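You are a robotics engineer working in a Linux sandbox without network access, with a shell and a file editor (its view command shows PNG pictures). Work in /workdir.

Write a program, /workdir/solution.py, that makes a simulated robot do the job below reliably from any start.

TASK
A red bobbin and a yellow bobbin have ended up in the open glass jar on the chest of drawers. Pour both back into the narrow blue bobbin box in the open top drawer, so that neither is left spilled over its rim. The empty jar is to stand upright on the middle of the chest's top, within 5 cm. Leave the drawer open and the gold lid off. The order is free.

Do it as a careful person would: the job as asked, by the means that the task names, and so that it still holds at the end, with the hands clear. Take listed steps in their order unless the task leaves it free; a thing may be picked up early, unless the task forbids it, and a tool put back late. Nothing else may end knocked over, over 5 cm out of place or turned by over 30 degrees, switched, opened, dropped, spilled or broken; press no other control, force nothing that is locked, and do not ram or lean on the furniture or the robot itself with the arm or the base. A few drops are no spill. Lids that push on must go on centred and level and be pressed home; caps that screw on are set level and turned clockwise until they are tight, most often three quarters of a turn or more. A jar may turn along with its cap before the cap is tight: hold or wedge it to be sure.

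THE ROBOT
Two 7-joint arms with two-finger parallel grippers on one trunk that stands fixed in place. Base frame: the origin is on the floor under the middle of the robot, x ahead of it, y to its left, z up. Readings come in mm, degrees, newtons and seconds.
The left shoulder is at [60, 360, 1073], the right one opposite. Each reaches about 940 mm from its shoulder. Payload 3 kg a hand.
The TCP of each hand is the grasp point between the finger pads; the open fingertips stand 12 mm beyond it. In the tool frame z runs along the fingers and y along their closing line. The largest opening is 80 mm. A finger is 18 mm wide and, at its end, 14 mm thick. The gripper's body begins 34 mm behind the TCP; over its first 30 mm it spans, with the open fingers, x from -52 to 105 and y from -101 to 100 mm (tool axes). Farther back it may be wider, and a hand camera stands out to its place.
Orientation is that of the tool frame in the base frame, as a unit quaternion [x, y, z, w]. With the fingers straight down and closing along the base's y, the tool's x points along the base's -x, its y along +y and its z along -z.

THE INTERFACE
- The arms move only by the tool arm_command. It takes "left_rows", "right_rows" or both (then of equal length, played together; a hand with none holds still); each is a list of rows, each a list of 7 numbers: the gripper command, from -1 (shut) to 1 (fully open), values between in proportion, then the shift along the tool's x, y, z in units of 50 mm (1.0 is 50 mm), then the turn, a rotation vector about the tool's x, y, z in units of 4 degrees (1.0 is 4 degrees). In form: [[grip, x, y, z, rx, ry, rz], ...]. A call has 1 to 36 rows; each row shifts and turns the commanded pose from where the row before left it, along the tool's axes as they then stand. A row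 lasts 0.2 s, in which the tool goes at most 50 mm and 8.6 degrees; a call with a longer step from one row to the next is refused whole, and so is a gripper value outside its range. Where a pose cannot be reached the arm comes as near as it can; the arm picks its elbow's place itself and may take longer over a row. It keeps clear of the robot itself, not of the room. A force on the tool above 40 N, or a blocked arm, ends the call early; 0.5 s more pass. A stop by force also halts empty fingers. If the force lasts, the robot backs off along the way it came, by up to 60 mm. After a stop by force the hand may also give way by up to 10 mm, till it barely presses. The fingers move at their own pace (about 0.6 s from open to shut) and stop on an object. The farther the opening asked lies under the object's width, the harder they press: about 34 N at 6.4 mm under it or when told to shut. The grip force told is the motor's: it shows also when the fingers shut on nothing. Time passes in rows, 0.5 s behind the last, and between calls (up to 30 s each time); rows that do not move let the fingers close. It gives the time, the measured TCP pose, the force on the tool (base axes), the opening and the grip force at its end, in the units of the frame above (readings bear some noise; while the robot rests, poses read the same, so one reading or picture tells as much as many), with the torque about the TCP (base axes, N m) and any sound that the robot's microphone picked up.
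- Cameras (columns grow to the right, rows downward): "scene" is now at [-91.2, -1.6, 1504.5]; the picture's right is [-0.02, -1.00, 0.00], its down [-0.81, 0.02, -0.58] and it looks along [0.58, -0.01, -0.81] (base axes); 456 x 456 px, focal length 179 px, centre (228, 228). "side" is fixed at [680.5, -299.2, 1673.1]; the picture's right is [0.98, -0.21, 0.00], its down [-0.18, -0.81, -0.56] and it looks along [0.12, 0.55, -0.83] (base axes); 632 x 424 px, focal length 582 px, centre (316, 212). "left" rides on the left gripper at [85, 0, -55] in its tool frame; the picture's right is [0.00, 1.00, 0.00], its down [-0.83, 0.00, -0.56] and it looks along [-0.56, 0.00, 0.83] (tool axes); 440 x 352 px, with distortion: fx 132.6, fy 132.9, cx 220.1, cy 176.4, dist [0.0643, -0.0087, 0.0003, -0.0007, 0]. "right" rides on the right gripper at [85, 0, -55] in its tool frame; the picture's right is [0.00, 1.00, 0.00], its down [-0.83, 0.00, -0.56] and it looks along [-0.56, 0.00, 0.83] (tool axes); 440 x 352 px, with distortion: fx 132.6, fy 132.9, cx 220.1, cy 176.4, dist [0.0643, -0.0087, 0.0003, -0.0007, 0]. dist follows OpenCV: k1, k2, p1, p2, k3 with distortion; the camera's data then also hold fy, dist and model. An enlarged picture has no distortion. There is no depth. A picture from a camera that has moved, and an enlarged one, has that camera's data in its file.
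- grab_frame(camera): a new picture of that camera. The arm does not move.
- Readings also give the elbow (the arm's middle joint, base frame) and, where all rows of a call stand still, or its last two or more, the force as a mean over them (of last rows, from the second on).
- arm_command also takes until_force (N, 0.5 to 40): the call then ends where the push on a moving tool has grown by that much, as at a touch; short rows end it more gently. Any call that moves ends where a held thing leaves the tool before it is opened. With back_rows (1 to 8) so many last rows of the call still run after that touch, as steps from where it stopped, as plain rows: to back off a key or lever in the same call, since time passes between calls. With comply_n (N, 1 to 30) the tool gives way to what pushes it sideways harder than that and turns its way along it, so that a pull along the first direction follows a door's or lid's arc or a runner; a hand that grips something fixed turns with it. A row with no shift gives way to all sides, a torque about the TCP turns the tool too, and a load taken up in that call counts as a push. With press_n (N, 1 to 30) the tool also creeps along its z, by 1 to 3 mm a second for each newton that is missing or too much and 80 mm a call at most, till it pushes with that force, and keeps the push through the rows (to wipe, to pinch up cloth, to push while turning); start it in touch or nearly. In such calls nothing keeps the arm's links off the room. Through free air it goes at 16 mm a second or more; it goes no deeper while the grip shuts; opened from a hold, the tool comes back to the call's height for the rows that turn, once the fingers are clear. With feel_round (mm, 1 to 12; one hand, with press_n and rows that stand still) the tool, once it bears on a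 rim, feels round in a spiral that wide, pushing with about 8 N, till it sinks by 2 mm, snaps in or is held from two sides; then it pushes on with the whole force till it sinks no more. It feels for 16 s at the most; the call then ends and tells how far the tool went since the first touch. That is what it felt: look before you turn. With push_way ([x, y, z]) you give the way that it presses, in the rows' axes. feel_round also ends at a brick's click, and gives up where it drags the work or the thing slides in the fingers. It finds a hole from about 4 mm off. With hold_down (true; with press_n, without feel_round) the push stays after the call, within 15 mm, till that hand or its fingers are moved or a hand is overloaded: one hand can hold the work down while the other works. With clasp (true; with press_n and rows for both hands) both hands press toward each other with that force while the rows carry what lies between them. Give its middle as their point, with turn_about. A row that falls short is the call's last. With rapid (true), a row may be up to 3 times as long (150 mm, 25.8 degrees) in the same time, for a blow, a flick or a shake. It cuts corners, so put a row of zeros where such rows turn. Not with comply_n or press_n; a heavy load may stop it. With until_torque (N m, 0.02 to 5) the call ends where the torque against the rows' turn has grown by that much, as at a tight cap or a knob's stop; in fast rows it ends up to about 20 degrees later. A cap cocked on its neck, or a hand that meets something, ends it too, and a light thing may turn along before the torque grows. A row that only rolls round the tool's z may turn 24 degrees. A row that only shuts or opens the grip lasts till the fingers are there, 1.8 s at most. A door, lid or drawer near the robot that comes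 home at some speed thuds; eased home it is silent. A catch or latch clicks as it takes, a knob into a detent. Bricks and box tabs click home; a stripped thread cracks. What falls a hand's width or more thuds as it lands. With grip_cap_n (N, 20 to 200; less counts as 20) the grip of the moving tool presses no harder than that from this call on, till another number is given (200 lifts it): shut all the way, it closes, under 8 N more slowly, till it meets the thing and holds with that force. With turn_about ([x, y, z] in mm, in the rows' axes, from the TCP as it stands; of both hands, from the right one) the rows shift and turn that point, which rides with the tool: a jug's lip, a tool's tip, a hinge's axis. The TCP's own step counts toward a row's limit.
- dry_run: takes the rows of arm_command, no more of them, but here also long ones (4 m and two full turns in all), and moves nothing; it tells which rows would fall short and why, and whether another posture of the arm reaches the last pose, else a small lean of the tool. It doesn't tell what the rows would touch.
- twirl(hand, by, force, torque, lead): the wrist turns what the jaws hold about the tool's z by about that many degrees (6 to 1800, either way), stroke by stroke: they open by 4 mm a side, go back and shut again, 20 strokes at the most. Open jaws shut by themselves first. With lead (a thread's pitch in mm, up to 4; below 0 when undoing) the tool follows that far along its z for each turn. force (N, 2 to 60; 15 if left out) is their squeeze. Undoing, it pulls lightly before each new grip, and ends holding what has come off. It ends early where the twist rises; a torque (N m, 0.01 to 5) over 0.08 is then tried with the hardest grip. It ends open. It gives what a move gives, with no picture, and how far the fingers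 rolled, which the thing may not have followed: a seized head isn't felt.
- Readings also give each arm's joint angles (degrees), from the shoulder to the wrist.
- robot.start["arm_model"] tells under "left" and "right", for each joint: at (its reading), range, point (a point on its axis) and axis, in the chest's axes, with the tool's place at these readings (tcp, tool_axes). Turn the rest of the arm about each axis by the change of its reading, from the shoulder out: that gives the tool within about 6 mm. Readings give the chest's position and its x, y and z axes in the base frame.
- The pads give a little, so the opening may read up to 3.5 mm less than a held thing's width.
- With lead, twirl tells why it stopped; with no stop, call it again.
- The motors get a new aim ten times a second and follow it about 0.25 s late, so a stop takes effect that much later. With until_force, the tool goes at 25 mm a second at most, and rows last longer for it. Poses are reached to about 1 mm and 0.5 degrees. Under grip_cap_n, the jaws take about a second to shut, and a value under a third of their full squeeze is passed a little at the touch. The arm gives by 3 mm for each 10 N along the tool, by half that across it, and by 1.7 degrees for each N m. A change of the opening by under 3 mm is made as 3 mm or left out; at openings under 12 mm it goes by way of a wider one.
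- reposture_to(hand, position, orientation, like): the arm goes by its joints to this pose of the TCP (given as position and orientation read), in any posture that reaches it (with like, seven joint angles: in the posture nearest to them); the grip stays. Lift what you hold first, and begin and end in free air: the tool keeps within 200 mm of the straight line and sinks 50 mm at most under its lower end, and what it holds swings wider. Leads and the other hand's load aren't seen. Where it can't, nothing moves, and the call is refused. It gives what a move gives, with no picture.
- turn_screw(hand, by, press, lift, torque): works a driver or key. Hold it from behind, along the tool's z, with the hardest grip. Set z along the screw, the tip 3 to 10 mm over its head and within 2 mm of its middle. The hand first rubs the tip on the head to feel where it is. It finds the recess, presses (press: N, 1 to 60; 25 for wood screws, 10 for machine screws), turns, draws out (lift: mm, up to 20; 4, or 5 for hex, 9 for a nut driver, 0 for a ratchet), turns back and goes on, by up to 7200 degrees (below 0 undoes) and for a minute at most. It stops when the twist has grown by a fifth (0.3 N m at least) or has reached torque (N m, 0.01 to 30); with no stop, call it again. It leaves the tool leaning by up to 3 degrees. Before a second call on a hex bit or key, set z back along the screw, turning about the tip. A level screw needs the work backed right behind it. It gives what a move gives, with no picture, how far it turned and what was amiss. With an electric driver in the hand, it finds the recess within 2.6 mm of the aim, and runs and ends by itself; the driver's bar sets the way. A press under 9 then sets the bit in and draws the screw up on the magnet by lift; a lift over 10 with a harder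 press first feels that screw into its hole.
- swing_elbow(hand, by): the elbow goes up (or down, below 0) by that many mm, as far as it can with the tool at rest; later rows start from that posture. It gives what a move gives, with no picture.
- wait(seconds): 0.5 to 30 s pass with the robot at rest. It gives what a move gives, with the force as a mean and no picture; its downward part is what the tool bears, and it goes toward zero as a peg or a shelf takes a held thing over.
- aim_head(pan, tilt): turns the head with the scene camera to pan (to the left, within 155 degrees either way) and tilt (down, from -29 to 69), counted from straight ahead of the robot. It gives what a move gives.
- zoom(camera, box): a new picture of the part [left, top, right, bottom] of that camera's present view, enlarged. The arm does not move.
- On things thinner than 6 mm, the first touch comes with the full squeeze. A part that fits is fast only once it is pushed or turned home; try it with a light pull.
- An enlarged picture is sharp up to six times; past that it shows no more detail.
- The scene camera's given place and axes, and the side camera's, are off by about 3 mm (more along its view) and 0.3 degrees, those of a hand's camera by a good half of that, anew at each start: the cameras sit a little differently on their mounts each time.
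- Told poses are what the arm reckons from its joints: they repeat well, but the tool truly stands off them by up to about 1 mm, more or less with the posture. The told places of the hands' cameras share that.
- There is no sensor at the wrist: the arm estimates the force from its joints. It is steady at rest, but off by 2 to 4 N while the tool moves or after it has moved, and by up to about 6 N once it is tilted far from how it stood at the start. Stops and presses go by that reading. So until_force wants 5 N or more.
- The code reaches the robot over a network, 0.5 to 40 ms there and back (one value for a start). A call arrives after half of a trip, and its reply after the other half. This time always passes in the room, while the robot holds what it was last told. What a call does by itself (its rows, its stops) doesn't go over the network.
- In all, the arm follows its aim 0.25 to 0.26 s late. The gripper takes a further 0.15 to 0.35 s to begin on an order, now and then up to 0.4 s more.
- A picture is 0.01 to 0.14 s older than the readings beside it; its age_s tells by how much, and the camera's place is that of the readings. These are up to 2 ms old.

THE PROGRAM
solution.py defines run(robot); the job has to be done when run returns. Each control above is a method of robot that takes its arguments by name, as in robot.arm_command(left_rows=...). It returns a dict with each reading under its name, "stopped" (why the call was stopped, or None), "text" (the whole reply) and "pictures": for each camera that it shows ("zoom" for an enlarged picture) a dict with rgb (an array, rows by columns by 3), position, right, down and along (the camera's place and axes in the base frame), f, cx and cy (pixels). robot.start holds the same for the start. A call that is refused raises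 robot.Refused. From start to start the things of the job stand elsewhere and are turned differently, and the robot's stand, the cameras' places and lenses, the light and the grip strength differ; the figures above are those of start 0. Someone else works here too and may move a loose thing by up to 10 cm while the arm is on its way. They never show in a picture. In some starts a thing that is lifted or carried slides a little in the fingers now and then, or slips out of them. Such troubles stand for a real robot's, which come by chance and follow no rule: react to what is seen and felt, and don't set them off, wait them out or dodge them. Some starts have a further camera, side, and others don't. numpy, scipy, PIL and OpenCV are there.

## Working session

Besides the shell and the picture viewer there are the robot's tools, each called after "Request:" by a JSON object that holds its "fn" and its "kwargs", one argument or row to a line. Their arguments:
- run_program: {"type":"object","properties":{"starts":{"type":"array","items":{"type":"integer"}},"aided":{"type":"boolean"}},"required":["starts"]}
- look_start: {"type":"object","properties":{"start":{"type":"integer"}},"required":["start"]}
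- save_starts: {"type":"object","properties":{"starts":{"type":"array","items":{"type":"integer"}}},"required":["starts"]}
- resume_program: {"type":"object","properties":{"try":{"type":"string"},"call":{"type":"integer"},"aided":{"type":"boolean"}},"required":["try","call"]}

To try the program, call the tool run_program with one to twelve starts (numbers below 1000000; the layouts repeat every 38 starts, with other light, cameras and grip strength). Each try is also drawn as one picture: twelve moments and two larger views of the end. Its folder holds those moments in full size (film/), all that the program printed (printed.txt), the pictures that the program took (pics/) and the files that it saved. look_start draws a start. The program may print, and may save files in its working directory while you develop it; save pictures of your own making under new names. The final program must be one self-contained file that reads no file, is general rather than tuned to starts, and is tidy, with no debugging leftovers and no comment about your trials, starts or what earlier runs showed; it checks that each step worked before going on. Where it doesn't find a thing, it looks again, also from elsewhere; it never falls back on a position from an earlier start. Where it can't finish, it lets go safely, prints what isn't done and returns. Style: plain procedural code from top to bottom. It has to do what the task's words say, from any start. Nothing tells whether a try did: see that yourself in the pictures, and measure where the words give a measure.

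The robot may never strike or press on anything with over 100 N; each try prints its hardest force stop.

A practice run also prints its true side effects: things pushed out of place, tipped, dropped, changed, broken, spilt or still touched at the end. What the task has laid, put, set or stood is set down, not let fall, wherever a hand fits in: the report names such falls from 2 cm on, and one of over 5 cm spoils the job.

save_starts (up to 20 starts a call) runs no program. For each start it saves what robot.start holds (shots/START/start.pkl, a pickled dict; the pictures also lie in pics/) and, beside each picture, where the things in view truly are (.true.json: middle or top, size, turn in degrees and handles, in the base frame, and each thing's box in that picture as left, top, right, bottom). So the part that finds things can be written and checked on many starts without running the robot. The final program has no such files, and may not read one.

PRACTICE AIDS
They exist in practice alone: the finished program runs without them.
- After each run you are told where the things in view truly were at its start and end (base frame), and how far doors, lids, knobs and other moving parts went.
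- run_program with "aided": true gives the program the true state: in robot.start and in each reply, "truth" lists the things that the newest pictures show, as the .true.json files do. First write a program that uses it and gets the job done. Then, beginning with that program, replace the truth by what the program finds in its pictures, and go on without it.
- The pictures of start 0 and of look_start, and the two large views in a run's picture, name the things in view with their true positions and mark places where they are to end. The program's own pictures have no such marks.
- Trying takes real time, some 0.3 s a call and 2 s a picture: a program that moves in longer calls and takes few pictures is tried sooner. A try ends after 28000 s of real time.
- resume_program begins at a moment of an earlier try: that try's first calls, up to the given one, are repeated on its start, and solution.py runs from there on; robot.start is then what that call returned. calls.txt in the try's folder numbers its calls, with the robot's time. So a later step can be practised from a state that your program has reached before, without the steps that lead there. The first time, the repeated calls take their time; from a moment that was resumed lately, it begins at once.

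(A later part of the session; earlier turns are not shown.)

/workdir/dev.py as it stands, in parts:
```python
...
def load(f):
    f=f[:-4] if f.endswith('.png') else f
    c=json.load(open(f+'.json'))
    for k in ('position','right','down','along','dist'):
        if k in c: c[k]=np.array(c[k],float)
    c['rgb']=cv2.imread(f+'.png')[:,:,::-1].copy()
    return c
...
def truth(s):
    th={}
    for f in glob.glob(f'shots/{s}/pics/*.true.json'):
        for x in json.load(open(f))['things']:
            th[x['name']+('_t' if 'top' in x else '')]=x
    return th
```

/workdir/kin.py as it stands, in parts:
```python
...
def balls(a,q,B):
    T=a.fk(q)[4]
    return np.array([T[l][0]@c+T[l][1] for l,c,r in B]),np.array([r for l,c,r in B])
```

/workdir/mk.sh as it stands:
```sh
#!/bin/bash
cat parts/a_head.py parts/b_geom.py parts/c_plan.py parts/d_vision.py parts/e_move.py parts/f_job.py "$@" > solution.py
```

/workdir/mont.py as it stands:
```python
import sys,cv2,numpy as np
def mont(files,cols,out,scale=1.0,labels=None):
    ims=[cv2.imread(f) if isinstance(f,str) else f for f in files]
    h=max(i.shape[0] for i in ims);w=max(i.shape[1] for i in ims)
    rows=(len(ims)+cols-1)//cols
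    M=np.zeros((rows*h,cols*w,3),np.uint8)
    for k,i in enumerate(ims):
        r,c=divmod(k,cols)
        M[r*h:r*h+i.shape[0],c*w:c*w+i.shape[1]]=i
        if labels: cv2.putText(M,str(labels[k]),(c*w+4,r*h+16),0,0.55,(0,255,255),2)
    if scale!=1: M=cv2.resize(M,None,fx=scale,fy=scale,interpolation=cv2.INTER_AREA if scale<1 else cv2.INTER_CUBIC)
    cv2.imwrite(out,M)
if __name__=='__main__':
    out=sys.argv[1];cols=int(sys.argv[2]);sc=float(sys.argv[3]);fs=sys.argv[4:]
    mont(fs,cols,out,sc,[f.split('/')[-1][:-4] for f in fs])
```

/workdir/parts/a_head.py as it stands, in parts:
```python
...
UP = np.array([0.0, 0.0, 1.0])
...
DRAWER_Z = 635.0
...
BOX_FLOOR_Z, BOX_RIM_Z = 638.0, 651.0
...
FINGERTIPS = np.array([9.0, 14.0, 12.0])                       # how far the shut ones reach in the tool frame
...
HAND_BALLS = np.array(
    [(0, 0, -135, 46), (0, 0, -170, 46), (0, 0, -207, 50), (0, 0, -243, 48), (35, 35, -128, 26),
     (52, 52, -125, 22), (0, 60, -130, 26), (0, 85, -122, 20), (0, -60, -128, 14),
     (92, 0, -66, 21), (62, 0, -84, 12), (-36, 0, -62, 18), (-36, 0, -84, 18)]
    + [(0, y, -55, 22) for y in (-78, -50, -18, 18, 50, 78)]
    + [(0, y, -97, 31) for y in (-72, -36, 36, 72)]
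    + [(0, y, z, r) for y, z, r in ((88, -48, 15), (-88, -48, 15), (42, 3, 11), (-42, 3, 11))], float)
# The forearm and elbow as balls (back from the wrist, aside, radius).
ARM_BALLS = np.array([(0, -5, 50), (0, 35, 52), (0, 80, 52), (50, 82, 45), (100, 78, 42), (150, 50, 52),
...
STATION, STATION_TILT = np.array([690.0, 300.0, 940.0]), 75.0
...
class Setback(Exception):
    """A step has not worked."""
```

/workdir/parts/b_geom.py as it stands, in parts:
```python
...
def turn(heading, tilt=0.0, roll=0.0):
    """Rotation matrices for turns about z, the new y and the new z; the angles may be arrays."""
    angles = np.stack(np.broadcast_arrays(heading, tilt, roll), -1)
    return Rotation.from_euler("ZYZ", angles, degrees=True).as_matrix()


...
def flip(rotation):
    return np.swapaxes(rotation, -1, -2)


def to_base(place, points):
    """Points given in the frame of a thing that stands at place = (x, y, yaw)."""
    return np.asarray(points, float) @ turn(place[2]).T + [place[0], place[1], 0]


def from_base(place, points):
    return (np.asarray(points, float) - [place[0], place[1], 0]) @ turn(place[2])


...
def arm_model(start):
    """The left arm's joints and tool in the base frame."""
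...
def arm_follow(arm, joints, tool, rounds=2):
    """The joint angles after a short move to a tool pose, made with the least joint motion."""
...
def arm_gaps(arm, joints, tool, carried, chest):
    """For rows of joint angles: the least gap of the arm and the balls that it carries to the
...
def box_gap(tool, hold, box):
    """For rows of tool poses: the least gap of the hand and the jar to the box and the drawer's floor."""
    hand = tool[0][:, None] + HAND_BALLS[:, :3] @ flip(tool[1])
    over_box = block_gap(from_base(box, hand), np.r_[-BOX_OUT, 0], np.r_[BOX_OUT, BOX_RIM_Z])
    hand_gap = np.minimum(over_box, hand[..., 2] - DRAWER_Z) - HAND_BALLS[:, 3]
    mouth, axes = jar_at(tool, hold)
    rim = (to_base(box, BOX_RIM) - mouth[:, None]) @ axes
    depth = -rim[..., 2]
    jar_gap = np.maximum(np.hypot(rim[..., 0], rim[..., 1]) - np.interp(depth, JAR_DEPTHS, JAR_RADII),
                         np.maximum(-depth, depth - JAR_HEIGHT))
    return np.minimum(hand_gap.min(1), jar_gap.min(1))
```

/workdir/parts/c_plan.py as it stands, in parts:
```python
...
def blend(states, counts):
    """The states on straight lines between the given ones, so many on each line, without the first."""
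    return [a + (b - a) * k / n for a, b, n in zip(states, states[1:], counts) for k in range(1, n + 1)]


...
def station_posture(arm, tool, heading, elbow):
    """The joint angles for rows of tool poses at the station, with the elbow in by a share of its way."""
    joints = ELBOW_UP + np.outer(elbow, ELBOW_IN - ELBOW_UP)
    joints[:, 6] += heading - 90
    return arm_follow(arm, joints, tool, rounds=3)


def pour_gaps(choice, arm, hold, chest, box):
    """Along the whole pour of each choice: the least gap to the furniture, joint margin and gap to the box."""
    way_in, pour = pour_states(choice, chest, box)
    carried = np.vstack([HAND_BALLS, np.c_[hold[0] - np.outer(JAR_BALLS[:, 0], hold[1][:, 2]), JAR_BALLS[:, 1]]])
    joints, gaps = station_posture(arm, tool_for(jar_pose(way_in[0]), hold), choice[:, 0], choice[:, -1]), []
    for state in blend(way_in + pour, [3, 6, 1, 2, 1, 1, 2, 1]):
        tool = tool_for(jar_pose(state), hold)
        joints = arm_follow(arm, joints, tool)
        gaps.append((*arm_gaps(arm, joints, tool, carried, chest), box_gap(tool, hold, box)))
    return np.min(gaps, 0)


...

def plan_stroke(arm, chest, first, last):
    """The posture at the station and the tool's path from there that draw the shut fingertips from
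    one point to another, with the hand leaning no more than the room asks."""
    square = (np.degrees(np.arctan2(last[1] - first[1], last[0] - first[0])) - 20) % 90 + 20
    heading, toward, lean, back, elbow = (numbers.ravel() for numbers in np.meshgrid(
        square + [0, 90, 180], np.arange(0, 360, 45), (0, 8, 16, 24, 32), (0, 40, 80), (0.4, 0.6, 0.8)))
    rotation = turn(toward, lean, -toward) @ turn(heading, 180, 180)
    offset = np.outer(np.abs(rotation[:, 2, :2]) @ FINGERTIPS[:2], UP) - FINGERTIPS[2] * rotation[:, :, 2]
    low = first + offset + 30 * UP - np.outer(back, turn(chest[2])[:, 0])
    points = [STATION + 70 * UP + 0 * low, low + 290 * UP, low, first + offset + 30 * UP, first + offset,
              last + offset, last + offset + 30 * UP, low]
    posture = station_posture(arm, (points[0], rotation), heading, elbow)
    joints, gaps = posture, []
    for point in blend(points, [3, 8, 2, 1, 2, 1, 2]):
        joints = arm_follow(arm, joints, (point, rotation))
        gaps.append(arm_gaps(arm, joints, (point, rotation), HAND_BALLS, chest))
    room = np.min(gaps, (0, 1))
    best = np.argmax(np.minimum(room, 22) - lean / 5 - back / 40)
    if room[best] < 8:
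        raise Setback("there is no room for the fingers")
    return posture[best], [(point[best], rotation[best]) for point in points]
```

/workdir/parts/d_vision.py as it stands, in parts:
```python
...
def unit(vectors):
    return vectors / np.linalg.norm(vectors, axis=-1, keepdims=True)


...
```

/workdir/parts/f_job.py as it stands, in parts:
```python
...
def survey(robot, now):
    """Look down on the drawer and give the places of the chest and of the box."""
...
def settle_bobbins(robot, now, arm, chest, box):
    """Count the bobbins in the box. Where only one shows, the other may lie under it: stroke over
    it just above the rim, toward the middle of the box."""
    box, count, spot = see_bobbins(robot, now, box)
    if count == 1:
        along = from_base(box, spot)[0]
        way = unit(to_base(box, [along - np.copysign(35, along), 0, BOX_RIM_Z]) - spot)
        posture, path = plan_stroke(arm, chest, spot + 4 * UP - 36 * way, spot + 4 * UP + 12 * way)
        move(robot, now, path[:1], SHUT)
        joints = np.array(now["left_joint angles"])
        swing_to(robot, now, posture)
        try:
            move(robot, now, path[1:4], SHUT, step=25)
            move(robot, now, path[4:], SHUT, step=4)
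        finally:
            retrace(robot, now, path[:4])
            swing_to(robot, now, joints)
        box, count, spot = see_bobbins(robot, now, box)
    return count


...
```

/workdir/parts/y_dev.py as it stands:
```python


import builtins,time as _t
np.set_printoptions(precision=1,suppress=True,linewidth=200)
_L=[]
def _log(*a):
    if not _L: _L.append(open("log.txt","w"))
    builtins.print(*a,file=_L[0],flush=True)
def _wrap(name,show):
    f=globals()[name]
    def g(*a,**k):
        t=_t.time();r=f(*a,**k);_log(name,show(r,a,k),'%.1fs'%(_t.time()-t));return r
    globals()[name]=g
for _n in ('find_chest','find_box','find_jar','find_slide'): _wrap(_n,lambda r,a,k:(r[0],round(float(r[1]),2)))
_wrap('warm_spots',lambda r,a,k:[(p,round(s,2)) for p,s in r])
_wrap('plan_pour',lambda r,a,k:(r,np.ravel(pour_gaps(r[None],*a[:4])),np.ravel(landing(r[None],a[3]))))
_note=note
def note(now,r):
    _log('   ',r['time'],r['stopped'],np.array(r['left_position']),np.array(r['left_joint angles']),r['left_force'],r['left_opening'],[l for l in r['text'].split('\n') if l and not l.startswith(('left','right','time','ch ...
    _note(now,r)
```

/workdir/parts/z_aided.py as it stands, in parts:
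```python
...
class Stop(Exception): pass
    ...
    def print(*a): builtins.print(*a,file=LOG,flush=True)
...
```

```bash
cd /workdir && python3 - <<'E'
s=open('parts/c_plan.py').read()
s=s[:s.index('def plan_stroke')]+'''def plan_stroke(arm, chest, box, spot):
    """The posture at the station and the tool's path from there that draw the shut fingertips over a spot
    of the box, just above its rim, toward where it has room, and with the hand leaning no more than it must."""
    along = from_base(box, spot)[0]
    aim, quarter, toward, lean, back, elbow = (numbers.ravel() for numbers in np.meshgrid(
        (along - 35, along + 35), (0, 90, 180), np.arange(0, 360, 45), (0, 8, 16, 24, 32), (0, 40, 80), (0.45, 0.75)))
    way = unit(to_base(box, np.outer(aim, [1, 0, 0]) + spot * UP) - spot)
    heading = (np.degrees(np.arctan2(way[:, 1], way[:, 0])) - 20) % 90 + 20 + quarter
    rotation = turn(toward, lean, -toward) @ turn(heading, 180, 180)
    corner = np.outer(np.abs(rotation[:, 2, :2]) @ FINGERTIPS[:2], UP) - FINGERTIPS[2] * rotation[:, :, 2]
    over = np.r_[spot[:2], BOX_RIM_Z + 4] + corner
    first, last = over - 36 * way, over + 12 * way
    low = first + 30 * UP - np.outer(back, turn(chest[2])[:, 0])
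    station = np.broadcast_to(STATION + 70 * UP, low.shape)
    points = [station, low + 290 * UP, low, first + 30 * UP, first, last, last + 30 * UP, low]

    posture = station_posture(arm, (station, rotation), heading, elbow)
    joints, gaps = posture, []
    for point in blend(points, [3, 8, 2, 1, 2, 1, 2]):
        joints = arm_follow(arm, joints, (point, rotation))
        gaps += arm_gaps(arm, joints, (point, rotation), HAND_BALLS, chest)
    above_rim = (over[:, 2:] + rotation[:, 2] @ HAND_BALLS[:, :3].T - HAND_BALLS[:, 3]).min(1) - BOX_RIM_Z
    room = np.min(gaps + [above_rim + 8, 70 - np.abs(aim)], 0)
    best = np.argmax(np.minimum(room, 22) - lean / 5 - back / 40 - np.abs(aim) / 8)
    if room[best] < 8:
        raise Setback("there is no room for the fingers")
    return posture[best], [(point[best], rotation[best]) for point in points]


'''
s=s.replace('''    carried = np.vstack([HAND_BALLS, np.c_''','''    carried = np.vstack([HAND_BALLS, FINGER_BALLS, np.c_''')
open('parts/c_plan.py','w').write(s)
s=open('parts/a_head.py').read()
s=s.replace('''    + [(0, y, z, r) for y, z, r in ((88, -48, 15), (-88, -48, 15), (42, 3, 11), (-42, 3, 11))], float)
''','''    + [(0, y, -48, 15) for y in (-88, 88)], float)
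FINGER_BALLS = np.array([(0, -42, 3, 11), (0, 42, 3, 11)], float)
''')
open('parts/a_head.py','w').write(s)
s=open('parts/b_geom.py').read()
s=s.replace('''    hand = tool[0][:, None] + HAND_BALLS[:, :3] @ flip(tool[1])
    over_box''','''    balls = np.vstack([HAND_BALLS, FINGER_BALLS])
    hand = tool[0][:, None] + balls[:, :3] @ flip(tool[1])
    over_box''').replace("hand[..., 2] - DRAWER_Z) - HAND_BALLS[:, 3]","hand[..., 2] - DRAWER_Z) - balls[:, 3]")
open('parts/b_geom.py','w').write(s)
s=open('parts/f_job.py').read()
s=s.replace('''        along = from_base(box, spot)[0]
        way = unit(to_base(box, [along - np.copysign(35, along), 0, BOX_RIM_Z]) - spot)
        posture, path = plan_stroke(arm, chest, spot + 4 * UP - 36 * way, spot + 4 * UP + 12 * way)
''','''        posture, path = plan_stroke(arm, chest, box, spot)
''')
open('parts/f_job.py','w').write(s)
E
cat > t_st.py <<'E'
from t_env import *
np.set_printoptions(precision=0)
P=pickle.load(open('v/plans_j6.pkl','rb'))
for s in range(38):
    st=pickle.load(open(f'shots/{s}/start.pkl','rb'));arm=arm_model(st);t=truth(s)
    chest=np.r_[t['cloth chest top_t']['top'][:2],0];box=np.r_[t['bobbin box']['centre'][:2],t['bobbin box']['yaw']];o=[]
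    c=P[s];w=turn(c[0]-box[2])[:2,0]
    for lip,ahead in ((c[3:5],15),(c[3:5],35),(c[5:7],15)):
        spot=to_base(box,[*np.clip(lip+ahead*w,[-43,-17],[43,17]),651])
        try:
            q,p=plan_stroke(arm,chest,box,spot);o.append(int(round(np.degrees(np.arccos(min(1,-p[0][1][2,2]))))))
        except Setback: o.append('X')
    print(s,o,end=' ')
E
time python3 t_st.py
cat > parts/x3.py <<'E'
def run(robot):
    now=dict(robot.start);arm=arm_model(robot.start)
    chest,box=survey(robot,now)
    print(settle_bobbins(robot,now,arm,chest,box))
E
./mk.sh parts/x3.py parts/y_dev.py; tail -3 runs/011_start26/calls.txt
```

```text
0 [24, 32, 24] 1 [0, 8, 24] 2 [8, 0, 24] 3 [8, 8, 16] 4 [0, 0, 0] 5 [0, 0, 8] 6 [0, 0, 24] 7 [0, 0, 24] 8 [8, 8, 24] 9 [0, 0, 0] 10 [16, 24, 24] 11 [0, 0, 0] 12 [0, 8, 8] 13 [0, 0, 8] 14 [8, 0, 16] 15 [0, 0, 0] 16 [0, 8, 0] 17 [0, 0, 0] 18 [0, 0, 0] 19 [8, 8, 24] 20 [24, 32, 32] 21 [32, 32, 32] 22 [0, 8, 0] 23 [0, 16, 0] 24 [8, 24, 8] 25 [0, 0, 16] 26 [32, 32, 32] 27 [8, 8, 0] 28 [16, 24, 24] 29 [8, 0, 24] 30 [8, 8, 0] 31 [0, 0, 16] 32 [24, 24, 32] 33 [16, 8, 8] 34 [0, 0, 0] 35 [8, 16, 8] 36 [24, 24, 24] 37 [8, 16, 16] 46 103.1 s reposture_to
47 103.2 s grab_frame
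48 103.2 s zoom
real	1m44.010s
user	1m38.642s
sys	0m5.316s
```

Request:
{"fn": "resume_program", "kwargs": {
  "try": "011_start26",
  "call": 60
}}

```text
refused: call: 1 to 48 in that try
```

Request:
{"fn": "resume_program", "kwargs": {
  "try": "011_start26",
  "call": 48
}}

```text
start 26: the program ran to its end; ended at 143 s after 22 calls; force stops 0; side effects: none; picture: runs/013_start26/film.png
truly, at the start (base frame, mm): button jar middle [700.0, 134.0, 896.0], turned -90.0 degrees; bobbin box top [576.0, 344.0, 638.0], turned -104.0 degrees; cloth chest top top [798.0, 320.0, 850.0], turned -90.0 degrees; thread bobbin middle [700.0, 147.0, 860.0], turned -90.0 degrees; bobbin box middle [576.0, 344.0, 643.0], turned -104.0 degrees; thread bobbin middle [700.0, 121.0, 860.0], turned -90.0 degrees
truly, at the end (base frame, mm): button jar middle [798.0, 323.0, 896.0], turned -90.0 degrees; bobbin box top [576.0, 344.0, 638.0], turned -104.0 degrees; cloth chest top top [798.0, 320.0, 850.0], turned -90.0 degrees; thread bobbin middle [594.0, 364.0, 645.0], turned -68.0 degrees; bobbin box middle [576.0, 344.0, 643.0], turned -104.0 degrees; thread bobbin middle [574.0, 359.0, 645.0], turned -120.0 degrees; top cloth chest drawer middle [423.0, 320.0, 684.0], slid to 310.0 (shut 0.0, open 313.0); jar lid middle [800.0, 14.0, 857.0], turned -90.0 degrees
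truly, parts that move: top cloth chest drawer slides from 0 (shut) to 313 (open) mm: 310 at the start, 310 to 310 on the way, 310 at the end; middle cloth chest drawer slides from 0 (shut) to 313 (open) mm: 0 at the start, 0 to 0 on the way, 0 at the end
2
```

```bash
cd /workdir && cat runs/013_start26/log.txt | cut -c1-200; python3 mont.py v/m.png 4 1 $(ls runs/013_start26/pics/*zoom.png) $(ls runs/013_start26/film/*.png | sed -n '7,8p')
```

```text
    104.7 None [ 608.6  345.9 1019.9] [  9.2   3.4  -7.9 122.3   0.8  54.5   1. ] [1.0, -0.9, -0.7] 80.0 []
    105.9 None [ 560.4  300.  1149.9] [  4.1 -10.3   2.6 118.6   0.5  71.6   6.6] [0.1, -1.7, -0.4] 80.0 []
find_chest (array([799.5, 323. ,  -0.1]), 0.54) 0.1s
find_box (array([577.5, 346.4,  76.1]), 0.64) 0.3s
    107.4 None [ 607.5  346.9 1020.4] [  1.5   3.2  -0.1 122.4   0.1  54.5   1.4] [1.0, -2.0, -0.7] 80.0 []
find_box (array([577.7, 346.4,  76. ]), 0.54) 0.0s
warm_spots [(array([582.1, 355.6, 651. ]), 0.9), (array([571.2, 365.5, 651. ]), 0.34)] 0.0s
    110.3 None [ 690.1  298.9 1010.4] [  5.3   9.3  -0.9 128.8 -13.7  10.2   6.4] [-2.6, -1.1, -0.2] 0.0 []
    111.8 None [ 690.2  298.7 1009.9] [ 33.5  10.5 -27.6 129.    3.3   9.9  -6.2] [-2.2, -1.1, 0.9] 0.0 []
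    113.2 None [ 689.7  298.3 1010.4] [ 58.   15.1 -50.4 128.   26.4  11.6 -23.7] [-1.5, -0.1, -0.2] 0.0 []
    114.8 None [ 690.1  298.9 1010.1] [ 77.   29.8 -70.7 124.1  59.6  21.8 -46. ] [-1.1, -1.2, -1.7] 0.0 []
    116.2 None [ 690.3  298.9 1010.4] [ 84.   53.3 -85.  121.7  82.7  41.8 -54.8] [-0.9, -0.8, -1.9] 0.0 []
    120.9 None [568.5 321.1 701.2] [ 79.   75.2 -54.7 129.3 141.1  38.4 -88.7] [-2.2, -0.9, -0.5] 0.0 []
    128.7 None [555.4 344.7 701.4] [ 79.   76.  -55.4 132.5 143.2  41.9 -91.2] [-3.0, -0.4, -0.9] 0.0 []
    131.0 None [528.6 320.  700.8] [ 83.9  73.7 -53.8 135.6 145.7  39.4 -91.2] [-1.8, -0.9, -1.7] 0.0 []
    135.6 None [ 690.5  302.6 1010.7] [ 83.1  49.8 -83.6 121.7  80.4  39.7 -54.7] [-2.6, -0.1, -0.8] 0.0 []
    137.0 None [ 690.7  303.1 1010.6] [ 74.2  26.3 -67.8 124.6  54.2  19.9 -43. ] [-0.9, -0.8, -0.6] 0.0 []
    138.4 None [ 690.6  302.9 1010.5] [ 54.4  14.2 -47.3 128.   25.3  11.3 -23.4] [-1.2, 0.1, -0.7] 0.0 []
    139.9 None [ 690.7  302.7 1010.7] [ 28.8  10.1 -23.2 128.9   3.6  10.1  -6.8] [-1.4, -0.6, -0.2] 0.0 []
    141.5 None [ 690.9  302.2 1011.2] [  3.1   9.3   1.3 128.7 -11.2  10.4   3.9] [-2.3, -0.6, -0.1] 0.0 []
    143.3 None [ 607.3  346.  1020.4] [  0.5   3.    1.  122.7   0.1  54.1   1.2] [1.7, -0.5, 0.6] 0.0 []
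find_box (array([576.6, 346.3,  75.9]), 0.55) 0.0s
warm_spots [(array([574.2, 361.3, 651. ]), 0.83), (array([594.8, 365.4, 651. ]), 0.76)] 0.0s
```

View /workdir/v/m.png

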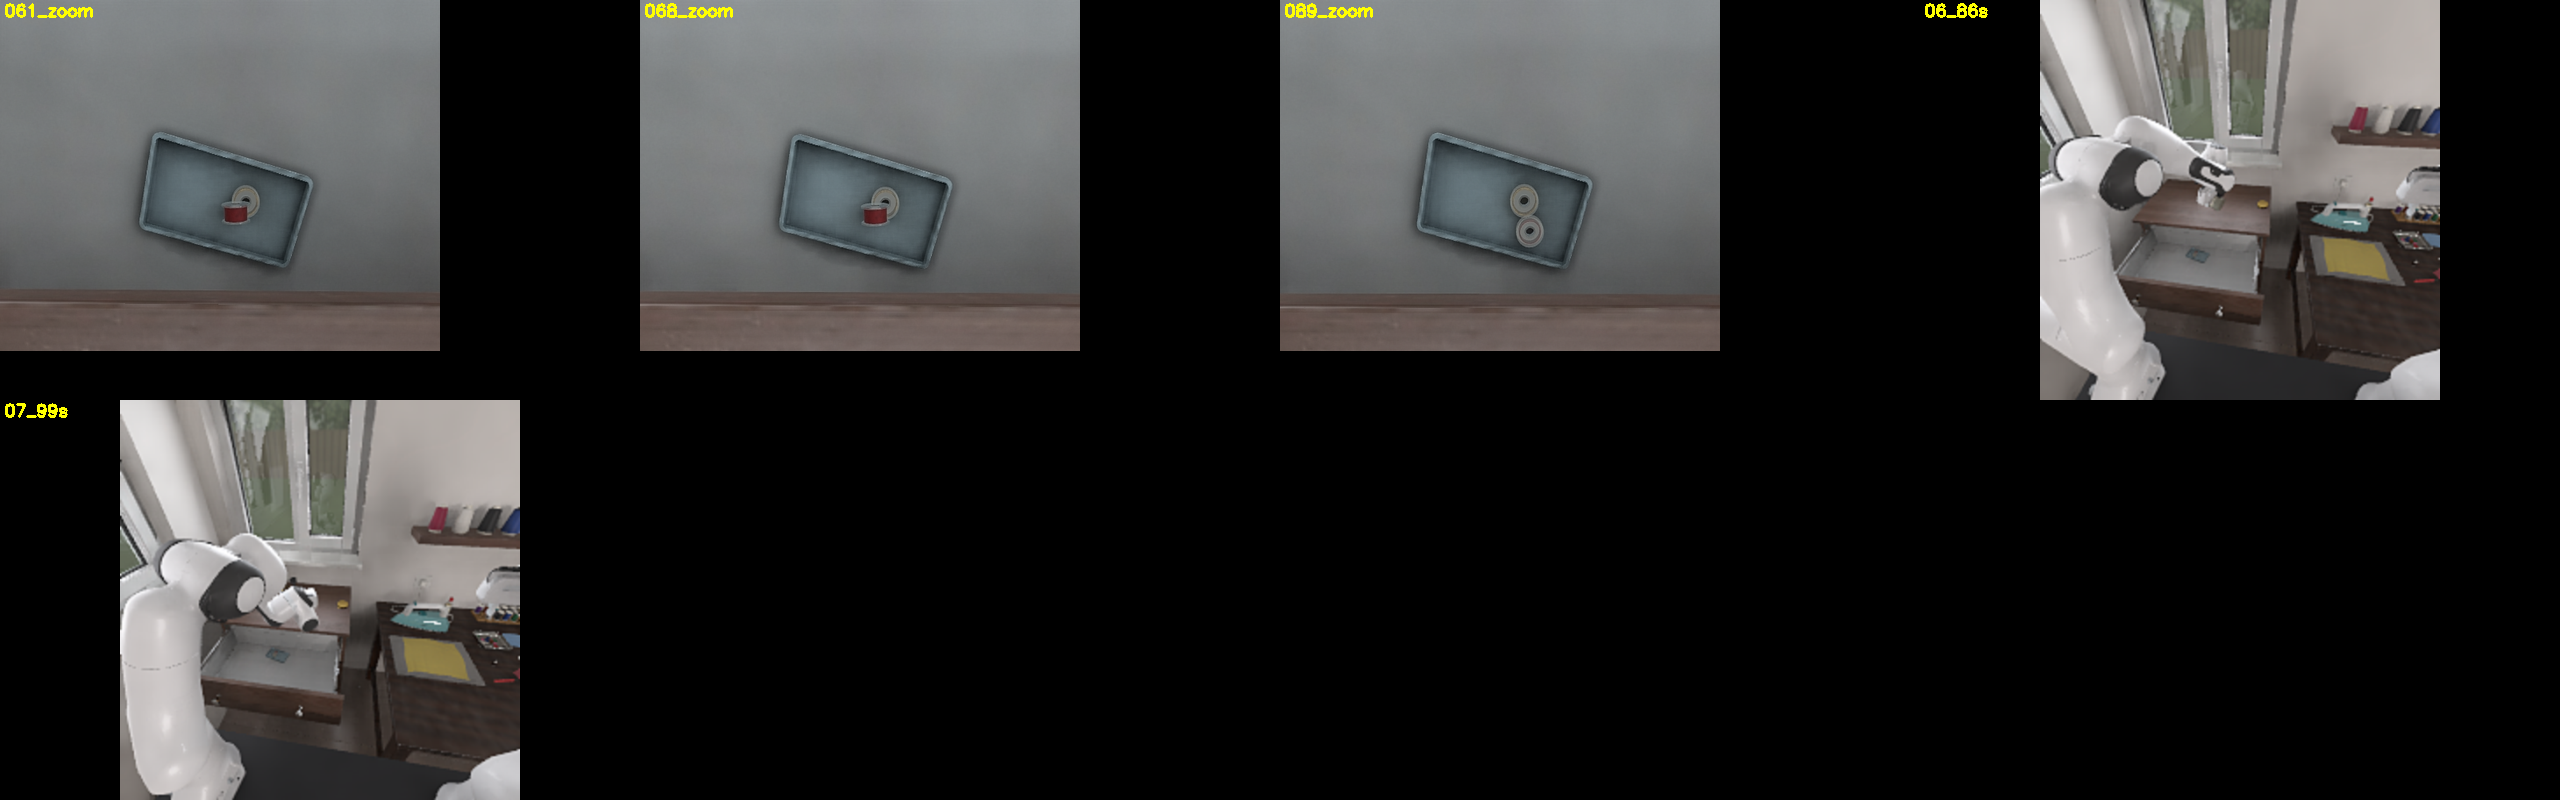

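```bash
cd /workdir && ./mk.sh parts/y_dev.py && python3 -c "import solution"
```

```text
(no output)
```

Request:
{"fn": "run_program", "kwargs": {
  "starts": [46,47,49,50,51,53,54,55,56,57,58,82]
}}

```text
start 46: the program ran to its end; ended at 103 s after 47 calls; force stops 0; side effects: none; picture: runs/014_start46/film.png
truly, at the start (base frame, mm): button jar middle [618.0, 150.0, 896.0], turned -90.0 degrees; bobbin box top [502.0, 377.0, 638.0], turned 117.0 degrees; cloth chest top top [798.0, 270.0, 850.0], turned -90.0 degrees; thread bobbin middle [618.0, 163.0, 860.0], turned -90.0 degrees; bobbin box middle [502.0, 377.0, 643.0], turned 117.0 degrees; thread bobbin middle [618.0, 137.0, 860.0], turned -90.0 degrees; jar lid middle [718.0, 30.0, 857.0], turned -90.0 degrees
truly, at the end (base frame, mm): button jar middle [800.0, 277.0, 896.0], turned -89.0 degrees; bobbin box top [502.0, 377.0, 638.0], turned 117.0 degrees; cloth chest top top [798.0, 270.0, 850.0], turned -90.0 degrees; thread bobbin middle [503.0, 382.0, 650.0], turned 3.0 degrees; bobbin box middle [502.0, 377.0, 643.0], turned 117.0 degrees; thread bobbin middle [500.0, 398.0, 645.0], turned -62.0 degrees; top cloth chest drawer middle [422.0, 270.0, 684.0], slid to 310.0 (shut 0.0, open 313.0); jar lid middle [718.0, 30.0, 857.0], turned -90.0 degrees
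truly, parts that move: top cloth chest drawer slides from 0 (shut) to 313 (open) mm: 310 at the start, 310 to 310 on the way, 310 at the end; middle cloth chest drawer slides from 0 (shut) to 313 (open) mm: 0 at the start, 0 to 0 on the way, 0 at the end

start 47: the program ran to its end; ended at 103 s after 48 calls; force stops 0; side effects: none; picture: runs/014_start47/film.png
truly, at the start (base frame, mm): button jar middle [717.0, 150.0, 896.0], turned -90.0 degrees; bobbin box top [535.0, 333.0, 638.0], turned 62.0 degrees; cloth chest top top [848.0, 270.0, 850.0], turned -90.0 degrees; thread bobbin middle [717.0, 163.0, 860.0], turned -90.0 degrees; bobbin box middle [535.0, 333.0, 643.0], turned 62.0 degrees; thread bobbin middle [717.0, 137.0, 860.0], turned -90.0 degrees; jar lid middle [817.0, 30.0, 857.0], turned -90.0 degrees
truly, at the end (base frame, mm): button jar middle [852.0, 265.0, 896.0], turned -90.0 degrees; bobbin box top [535.0, 333.0, 638.0], turned 62.0 degrees; cloth chest top top [848.0, 270.0, 850.0], turned -90.0 degrees; thread bobbin middle [532.0, 337.0, 645.0], turned -1.0 degrees; bobbin box middle [535.0, 333.0, 643.0], turned 62.0 degrees; thread bobbin middle [563.0, 365.0, 650.0], turned 56.0 degrees; top cloth chest drawer middle [472.0, 270.0, 684.0], slid to 310.0 (shut 0.0, open 313.0); jar lid middle [817.0, 30.0, 857.0], turned -90.0 degrees
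truly, parts that move: top cloth chest drawer slides from 0 (shut) to 313 (open) mm: 310 at the start, 310 to 310 on the way, 310 at the end; middle cloth chest drawer slides from 0 (shut) to 313 (open) mm: 0 at the start, 0 to 0 on the way, 0 at the end

start 49: the program ran to its end; ended at 119 s after 64 calls; force stops 0; side effects: none; picture: runs/014_start49/film.png
truly, at the start (base frame, mm): button jar middle [700.0, 112.0, 896.0], turned -90.0 degrees; bobbin box top [467.0, 373.0, 638.0], turned -64.0 degrees; cloth chest top top [798.0, 270.0, 850.0], turned -90.0 degrees; thread bobbin middle [700.0, 125.0, 860.0], turned -90.0 degrees; bobbin box middle [467.0, 373.0, 643.0], turned -64.0 degrees; thread bobbin middle [700.0, 99.0, 860.0], turned -90.0 degrees; jar lid middle [800.0, -8.0, 857.0], turned -90.0 degrees
truly, at the end (base frame, mm): button jar middle [800.0, 274.0, 896.0], turned -91.0 degrees; bobbin box top [467.0, 373.0, 638.0], turned -64.0 degrees; cloth chest top top [798.0, 270.0, 850.0], turned -90.0 degrees; thread bobbin middle [460.0, 410.0, 649.0], turned 135.0 degrees; bobbin box middle [467.0, 373.0, 643.0], turned -64.0 degrees; thread bobbin middle [478.0, 392.0, 649.0], turned 143.0 degrees; top cloth chest drawer middle [422.0, 270.0, 684.0], slid to 310.0 (shut 0.0, open 313.0)
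truly, parts that move: top cloth chest drawer slides from 0 (shut) to 313 (open) mm: 310 at the start, 310 to 310 on the way, 310 at the end; middle cloth chest drawer slides from 0 (shut) to 313 (open) mm: 0 at the start, 0 to 0 on the way, 0 at the end

start 50: the program ran to its end; ended at 105 s after 47 calls; force stops 0; side effects: none; picture: runs/014_start50/film.png
truly, at the start (base frame, mm): button jar middle [619.0, 200.0, 896.0], turned -90.0 degrees; bobbin box top [463.0, 430.0, 638.0], turned 64.0 degrees; cloth chest top top [798.0, 320.0, 850.0], turned -90.0 degrees; thread bobbin middle [619.0, 213.0, 860.0], turned -90.0 degrees; bobbin box middle [463.0, 430.0, 643.0], turned 64.0 degrees; jar lid middle [719.0, 80.0, 857.0], turned -90.0 degrees
truly, at the end (base frame, mm): button jar middle [799.0, 320.0, 896.0], turned -91.0 degrees; bobbin box top [463.0, 430.0, 638.0], turned 64.0 degrees; cloth chest top top [798.0, 320.0, 850.0], turned -90.0 degrees; thread bobbin middle [443.0, 423.0, 645.0], turned -46.0 degrees; bobbin box middle [463.0, 430.0, 643.0], turned 64.0 degrees; thread bobbin middle [463.0, 456.0, 645.0], turned -36.0 degrees; top cloth chest drawer middle [423.0, 320.0, 684.0], slid to 310.0 (shut 0.0, open 313.0); jar lid middle [719.0, 80.0, 857.0], turned -90.0 degrees
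truly, parts that move: top cloth chest drawer slides from 0 (shut) to 313 (open) mm: 310 at the start, 310 to 310 on the way, 310 at the end; middle cloth chest drawer slides from 0 (shut) to 313 (open) mm: 0 at the start, 0 to 0 on the way, 0 at the end

start 51: the program ran to its end; ended at 99 s after 46 calls; force stops 0; side effects: none; picture: runs/014_start51/film.png
truly, at the start (base frame, mm): button jar middle [750.0, 69.0, 896.0], turned -90.0 degrees; bobbin box top [500.0, 309.0, 638.0], turned -120.0 degrees; cloth chest top top [848.0, 270.0, 850.0], turned -90.0 degrees; thread bobbin middle [750.0, 82.0, 860.0], turned -90.0 degrees; bobbin box middle [500.0, 309.0, 643.0], turned -120.0 degrees; thread bobbin middle [750.0, 56.0, 860.0], turned -90.0 degrees; jar lid middle [850.0, -51.0, 857.0], turned -90.0 degrees
truly, at the end (base frame, mm): button jar middle [847.0, 270.0, 896.0], turned -89.0 degrees; bobbin box top [500.0, 309.0, 638.0], turned -120.0 degrees; cloth chest top top [848.0, 270.0, 850.0], turned -90.0 degrees; thread bobbin middle [504.0, 351.0, 645.0], turned -27.0 degrees; bobbin box middle [500.0, 309.0, 643.0], turned -120.0 degrees; thread bobbin middle [526.0, 334.0, 645.0], turned -135.0 degrees; top cloth chest drawer middle [472.0, 270.0, 684.0], slid to 310.0 (shut 0.0, open 313.0)
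truly, parts that move: top cloth chest drawer slides from 0 (shut) to 313 (open) mm: 310 at the start, 310 to 310 on the way, 310 at the end; middle cloth chest drawer slides from 0 (shut) to 313 (open) mm: 0 at the start, 0 to 0 on the way, 0 at the end

start 53: the program ran to its end; ended at 100 s after 46 calls; force stops 0; side effects: none; picture: runs/014_start53/film.png
truly, at the start (base frame, mm): button jar middle [700.0, 64.0, 896.0], turned -90.0 degrees; bobbin box top [496.0, 360.0, 638.0], turned -89.0 degrees; cloth chest top top [798.0, 270.0, 850.0], turned -90.0 degrees; thread bobbin middle [700.0, 77.0, 860.0], turned -90.0 degrees; bobbin box middle [496.0, 360.0, 643.0], turned -89.0 degrees; thread bobbin middle [700.0, 51.0, 860.0], turned -90.0 degrees; creased cotton piece middle [578.0, -469.0, 773.0], its own corners [[473.0, -337.0, 774.0], [467.0, -580.0, 783.0], [667.0, -594.0, 774.0], [677.0, -351.0, 773.0]], 100% lying open; pressing board middle [575.0, -465.0, 766.0], turned -90.0 degrees
truly, at the end (base frame, mm): button jar middle [797.0, 273.0, 896.0], turned -93.0 degrees; bobbin box top [496.0, 360.0, 638.0], turned -89.0 degrees; cloth chest top top [798.0, 270.0, 850.0], turned -90.0 degrees; thread bobbin middle [490.0, 367.0, 651.0], turned 25.0 degrees; bobbin box middle [496.0, 360.0, 643.0], turned -89.0 degrees; thread bobbin middle [488.0, 384.0, 645.0], turned 105.0 degrees; top cloth chest drawer middle [422.0, 270.0, 684.0], slid to 310.0 (shut 0.0, open 313.0)
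truly, parts that move: top cloth chest drawer slides from 0 (shut) to 313 (open) mm: 310 at the start, 310 to 310 on the way, 310 at the end; middle cloth chest drawer slides from 0 (shut) to 313 (open) mm: 0 at the start, 0 to 0 on the way, 0 at the end

start 54: the program ran to its end; ended at 102 s after 48 calls; force stops 0; side effects: none; picture: runs/014_start54/film.png
truly, at the start (base frame, mm): button jar middle [718.0, 150.0, 896.0], turned -90.0 degrees; bobbin box top [541.0, 285.0, 638.0], turned 42.0 degrees; cloth chest top top [848.0, 270.0, 850.0], turned -90.0 degrees; thread bobbin middle [718.0, 163.0, 860.0], turned -90.0 degrees; bobbin box middle [541.0, 285.0, 643.0], turned 42.0 degrees; thread bobbin middle [718.0, 137.0, 860.0], turned -90.0 degrees; jar lid middle [818.0, 30.0, 857.0], turned -90.0 degrees
truly, at the end (base frame, mm): button jar middle [846.0, 269.0, 896.0], turned -90.0 degrees; bobbin box top [541.0, 285.0, 638.0], turned 42.0 degrees; cloth chest top top [848.0, 270.0, 850.0], turned -90.0 degrees; thread bobbin middle [532.0, 286.0, 645.0], turned -89.0 degrees; bobbin box middle [541.0, 285.0, 643.0], turned 42.0 degrees; thread bobbin middle [559.0, 315.0, 645.0], turned -107.0 degrees; top cloth chest drawer middle [472.0, 270.0, 684.0], slid to 310.0 (shut 0.0, open 313.0); jar lid middle [818.0, 30.0, 857.0], turned -90.0 degrees
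truly, parts that move: top cloth chest drawer slides from 0 (shut) to 313 (open) mm: 310 at the start, 310 to 310 on the way, 310 at the end; middle cloth chest drawer slides from 0 (shut) to 313 (open) mm: 0 at the start, 0 to 0 on the way, 0 at the end

start 55: the program ran to its end; ended at 103 s after 46 calls; force stops 0; side effects: none; picture: runs/014_start55/film.png
truly, at the start (base frame, mm): button jar middle [684.0, 200.0, 896.0], turned -90.0 degrees; bobbin box top [518.0, 411.0, 638.0], turned 93.0 degrees; cloth chest top top [848.0, 320.0, 850.0], turned -90.0 degrees; thread bobbin middle [684.0, 213.0, 860.0], turned -90.0 degrees; bobbin box middle [518.0, 411.0, 643.0], turned 93.0 degrees; thread bobbin middle [684.0, 187.0, 860.0], turned -90.0 degrees; jar lid middle [784.0, 80.0, 857.0], turned -90.0 degrees
truly, at the end (base frame, mm): button jar middle [850.0, 315.0, 896.0], turned -90.0 degrees; bobbin box top [518.0, 411.0, 638.0], turned 93.0 degrees; cloth chest top top [848.0, 320.0, 850.0], turned -90.0 degrees; thread bobbin middle [530.0, 422.0, 650.0], turned -25.0 degrees; bobbin box middle [518.0, 411.0, 643.0], turned 93.0 degrees; thread bobbin middle [526.0, 446.0, 645.0], turned -174.0 degrees; top cloth chest drawer middle [472.0, 320.0, 684.0], slid to 310.0 (shut 0.0, open 313.0); jar lid middle [784.0, 80.0, 857.0], turned -90.0 degrees
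truly, parts that move: top cloth chest drawer slides from 0 (shut) to 313 (open) mm: 310 at the start, 310 to 310 on the way, 310 at the end; middle cloth chest drawer slides from 0 (shut) to 313 (open) mm: 0 at the start, 0 to 0 on the way, 0 at the end

start 56: the program ran to its end; ended at 101 s after 46 calls; force stops 0; side effects: none; picture: runs/014_start56/film.png
truly, at the start (base frame, mm): button jar middle [750.0, 94.0, 896.0], turned -90.0 degrees; bobbin box top [566.0, 350.0, 638.0], turned 82.0 degrees; cloth chest top top [848.0, 270.0, 850.0], turned -90.0 degrees; thread bobbin middle [750.0, 107.0, 860.0], turned -90.0 degrees; bobbin box middle [566.0, 350.0, 643.0], turned 82.0 degrees; thread bobbin middle [750.0, 81.0, 860.0], turned -90.0 degrees; jar lid middle [850.0, -26.0, 857.0], turned -90.0 degrees
truly, at the end (base frame, mm): button jar middle [847.0, 269.0, 896.0], turned -90.0 degrees; bobbin box top [566.0, 350.0, 638.0], turned 82.0 degrees; cloth chest top top [848.0, 270.0, 850.0], turned -90.0 degrees; thread bobbin middle [566.0, 343.0, 645.0], turned 63.0 degrees; bobbin box middle [566.0, 350.0, 643.0], turned 82.0 degrees; thread bobbin middle [559.0, 367.0, 645.0], turned -11.0 degrees; top cloth chest drawer middle [472.0, 270.0, 684.0], slid to 310.0 (shut 0.0, open 313.0)
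truly, parts that move: top cloth chest drawer slides from 0 (shut) to 313 (open) mm: 310 at the start, 310 to 310 on the way, 310 at the end; middle cloth chest drawer slides from 0 (shut) to 313 (open) mm: 0 at the start, 0 to 0 on the way, 0 at the end

start 57: the program ran to its end; ended at 105 s after 45 calls; force stops 0; side effects: none; picture: runs/014_start57/film.png
truly, at the start (base frame, mm): button jar middle [719.0, 150.0, 896.0], turned -90.0 degrees; bobbin box top [559.0, 431.0, 638.0], turned -151.0 degrees; cloth chest top top [848.0, 270.0, 850.0], turned -90.0 degrees; thread bobbin middle [719.0, 163.0, 860.0], turned -90.0 degrees; bobbin box middle [559.0, 431.0, 643.0], turned -151.0 degrees; thread bobbin middle [719.0, 137.0, 860.0], turned -90.0 degrees
truly, at the end (base frame, mm): button jar middle [846.0, 270.0, 896.0], turned -87.0 degrees; bobbin box top [559.0, 431.0, 638.0], turned -151.0 degrees; cloth chest top top [848.0, 270.0, 850.0], turned -90.0 degrees; thread bobbin middle [546.0, 406.0, 645.0], turned 96.0 degrees; bobbin box middle [559.0, 431.0, 643.0], turned -151.0 degrees; thread bobbin middle [515.0, 419.0, 645.0], turned 12.0 degrees; top cloth chest drawer middle [473.0, 270.0, 684.0], slid to 310.0 (shut 0.0, open 313.0)
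truly, parts that move: top cloth chest drawer slides from 0 (shut) to 313 (open) mm: 310 at the start, 310 to 310 on the way, 310 at the end; middle cloth chest drawer slides from 0 (shut) to 313 (open) mm: 0 at the start, 0 to 0 on the way, 0 at the end

start 58: the program ran to its end; ended at 102 s after 47 calls; force stops 0; side effects: none; picture: runs/014_start58/film.png
truly, at the start (base frame, mm): button jar middle [750.0, 66.0, 896.0], turned -90.0 degrees; bobbin box top [626.0, 333.0, 638.0], turned 146.0 degrees; cloth chest top top [848.0, 270.0, 850.0], turned -90.0 degrees; thread bobbin middle [750.0, 79.0, 860.0], turned -90.0 degrees; bobbin box middle [626.0, 333.0, 643.0], turned 146.0 degrees; thread bobbin middle [750.0, 53.0, 860.0], turned -90.0 degrees
truly, at the end (base frame, mm): button jar middle [842.0, 260.0, 896.0], turned -90.0 degrees; bobbin box top [626.0, 333.0, 638.0], turned 146.0 degrees; cloth chest top top [848.0, 270.0, 850.0], turned -90.0 degrees; thread bobbin middle [629.0, 331.0, 645.0], turned 141.0 degrees; bobbin box middle [626.0, 333.0, 643.0], turned 146.0 degrees; thread bobbin middle [612.0, 362.0, 645.0], turned -34.0 degrees; top cloth chest drawer middle [473.0, 270.0, 684.0], slid to 310.0 (shut 0.0, open 313.0)
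truly, parts that move: top cloth chest drawer slides from 0 (shut) to 313 (open) mm: 310 at the start, 310 to 310 on the way, 310 at the end; middle cloth chest drawer slides from 0 (shut) to 313 (open) mm: 0 at the start, 0 to 0 on the way, 0 at the end

start 82: the program ran to its end; ended at 105 s after 46 calls; force stops 0; side effects: none; picture: runs/014_start82/film.png
truly, at the start (base frame, mm): button jar middle [780.0, 150.0, 896.0], turned -90.0 degrees; bobbin box top [561.0, 287.0, 638.0], turned 7.0 degrees; cloth chest top top [848.0, 270.0, 850.0], turned -90.0 degrees; thread bobbin middle [780.0, 163.0, 860.0], turned -90.0 degrees; bobbin box middle [561.0, 287.0, 643.0], turned 7.0 degrees; thread bobbin middle [780.0, 137.0, 860.0], turned -90.0 degrees; jar lid middle [880.0, 30.0, 857.0], turned -90.0 degrees
truly, at the end (base frame, mm): button jar middle [849.0, 267.0, 896.0], turned -90.0 degrees; bobbin box top [561.0, 287.0, 638.0], turned 7.0 degrees; cloth chest top top [848.0, 270.0, 850.0], turned -90.0 degrees; thread bobbin middle [517.0, 291.0, 645.0], turned 92.0 degrees; bobbin box middle [561.0, 287.0, 643.0], turned 7.0 degrees; thread bobbin middle [520.0, 264.0, 649.0], turned -162.0 degrees; top cloth chest drawer middle [472.0, 270.0, 684.0], slid to 310.0 (shut 0.0, open 313.0); jar lid middle [880.0, 30.0, 857.0], turned -90.0 degrees
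truly, parts that move: top cloth chest drawer slides from 0 (shut) to 313 (open) mm: 310 at the start, 310 to 310 on the way, 310 at the end; middle cloth chest drawer slides from 0 (shut) to 313 (open) mm: 0 at the start, 0 to 0 on the way, 0 at the end
```

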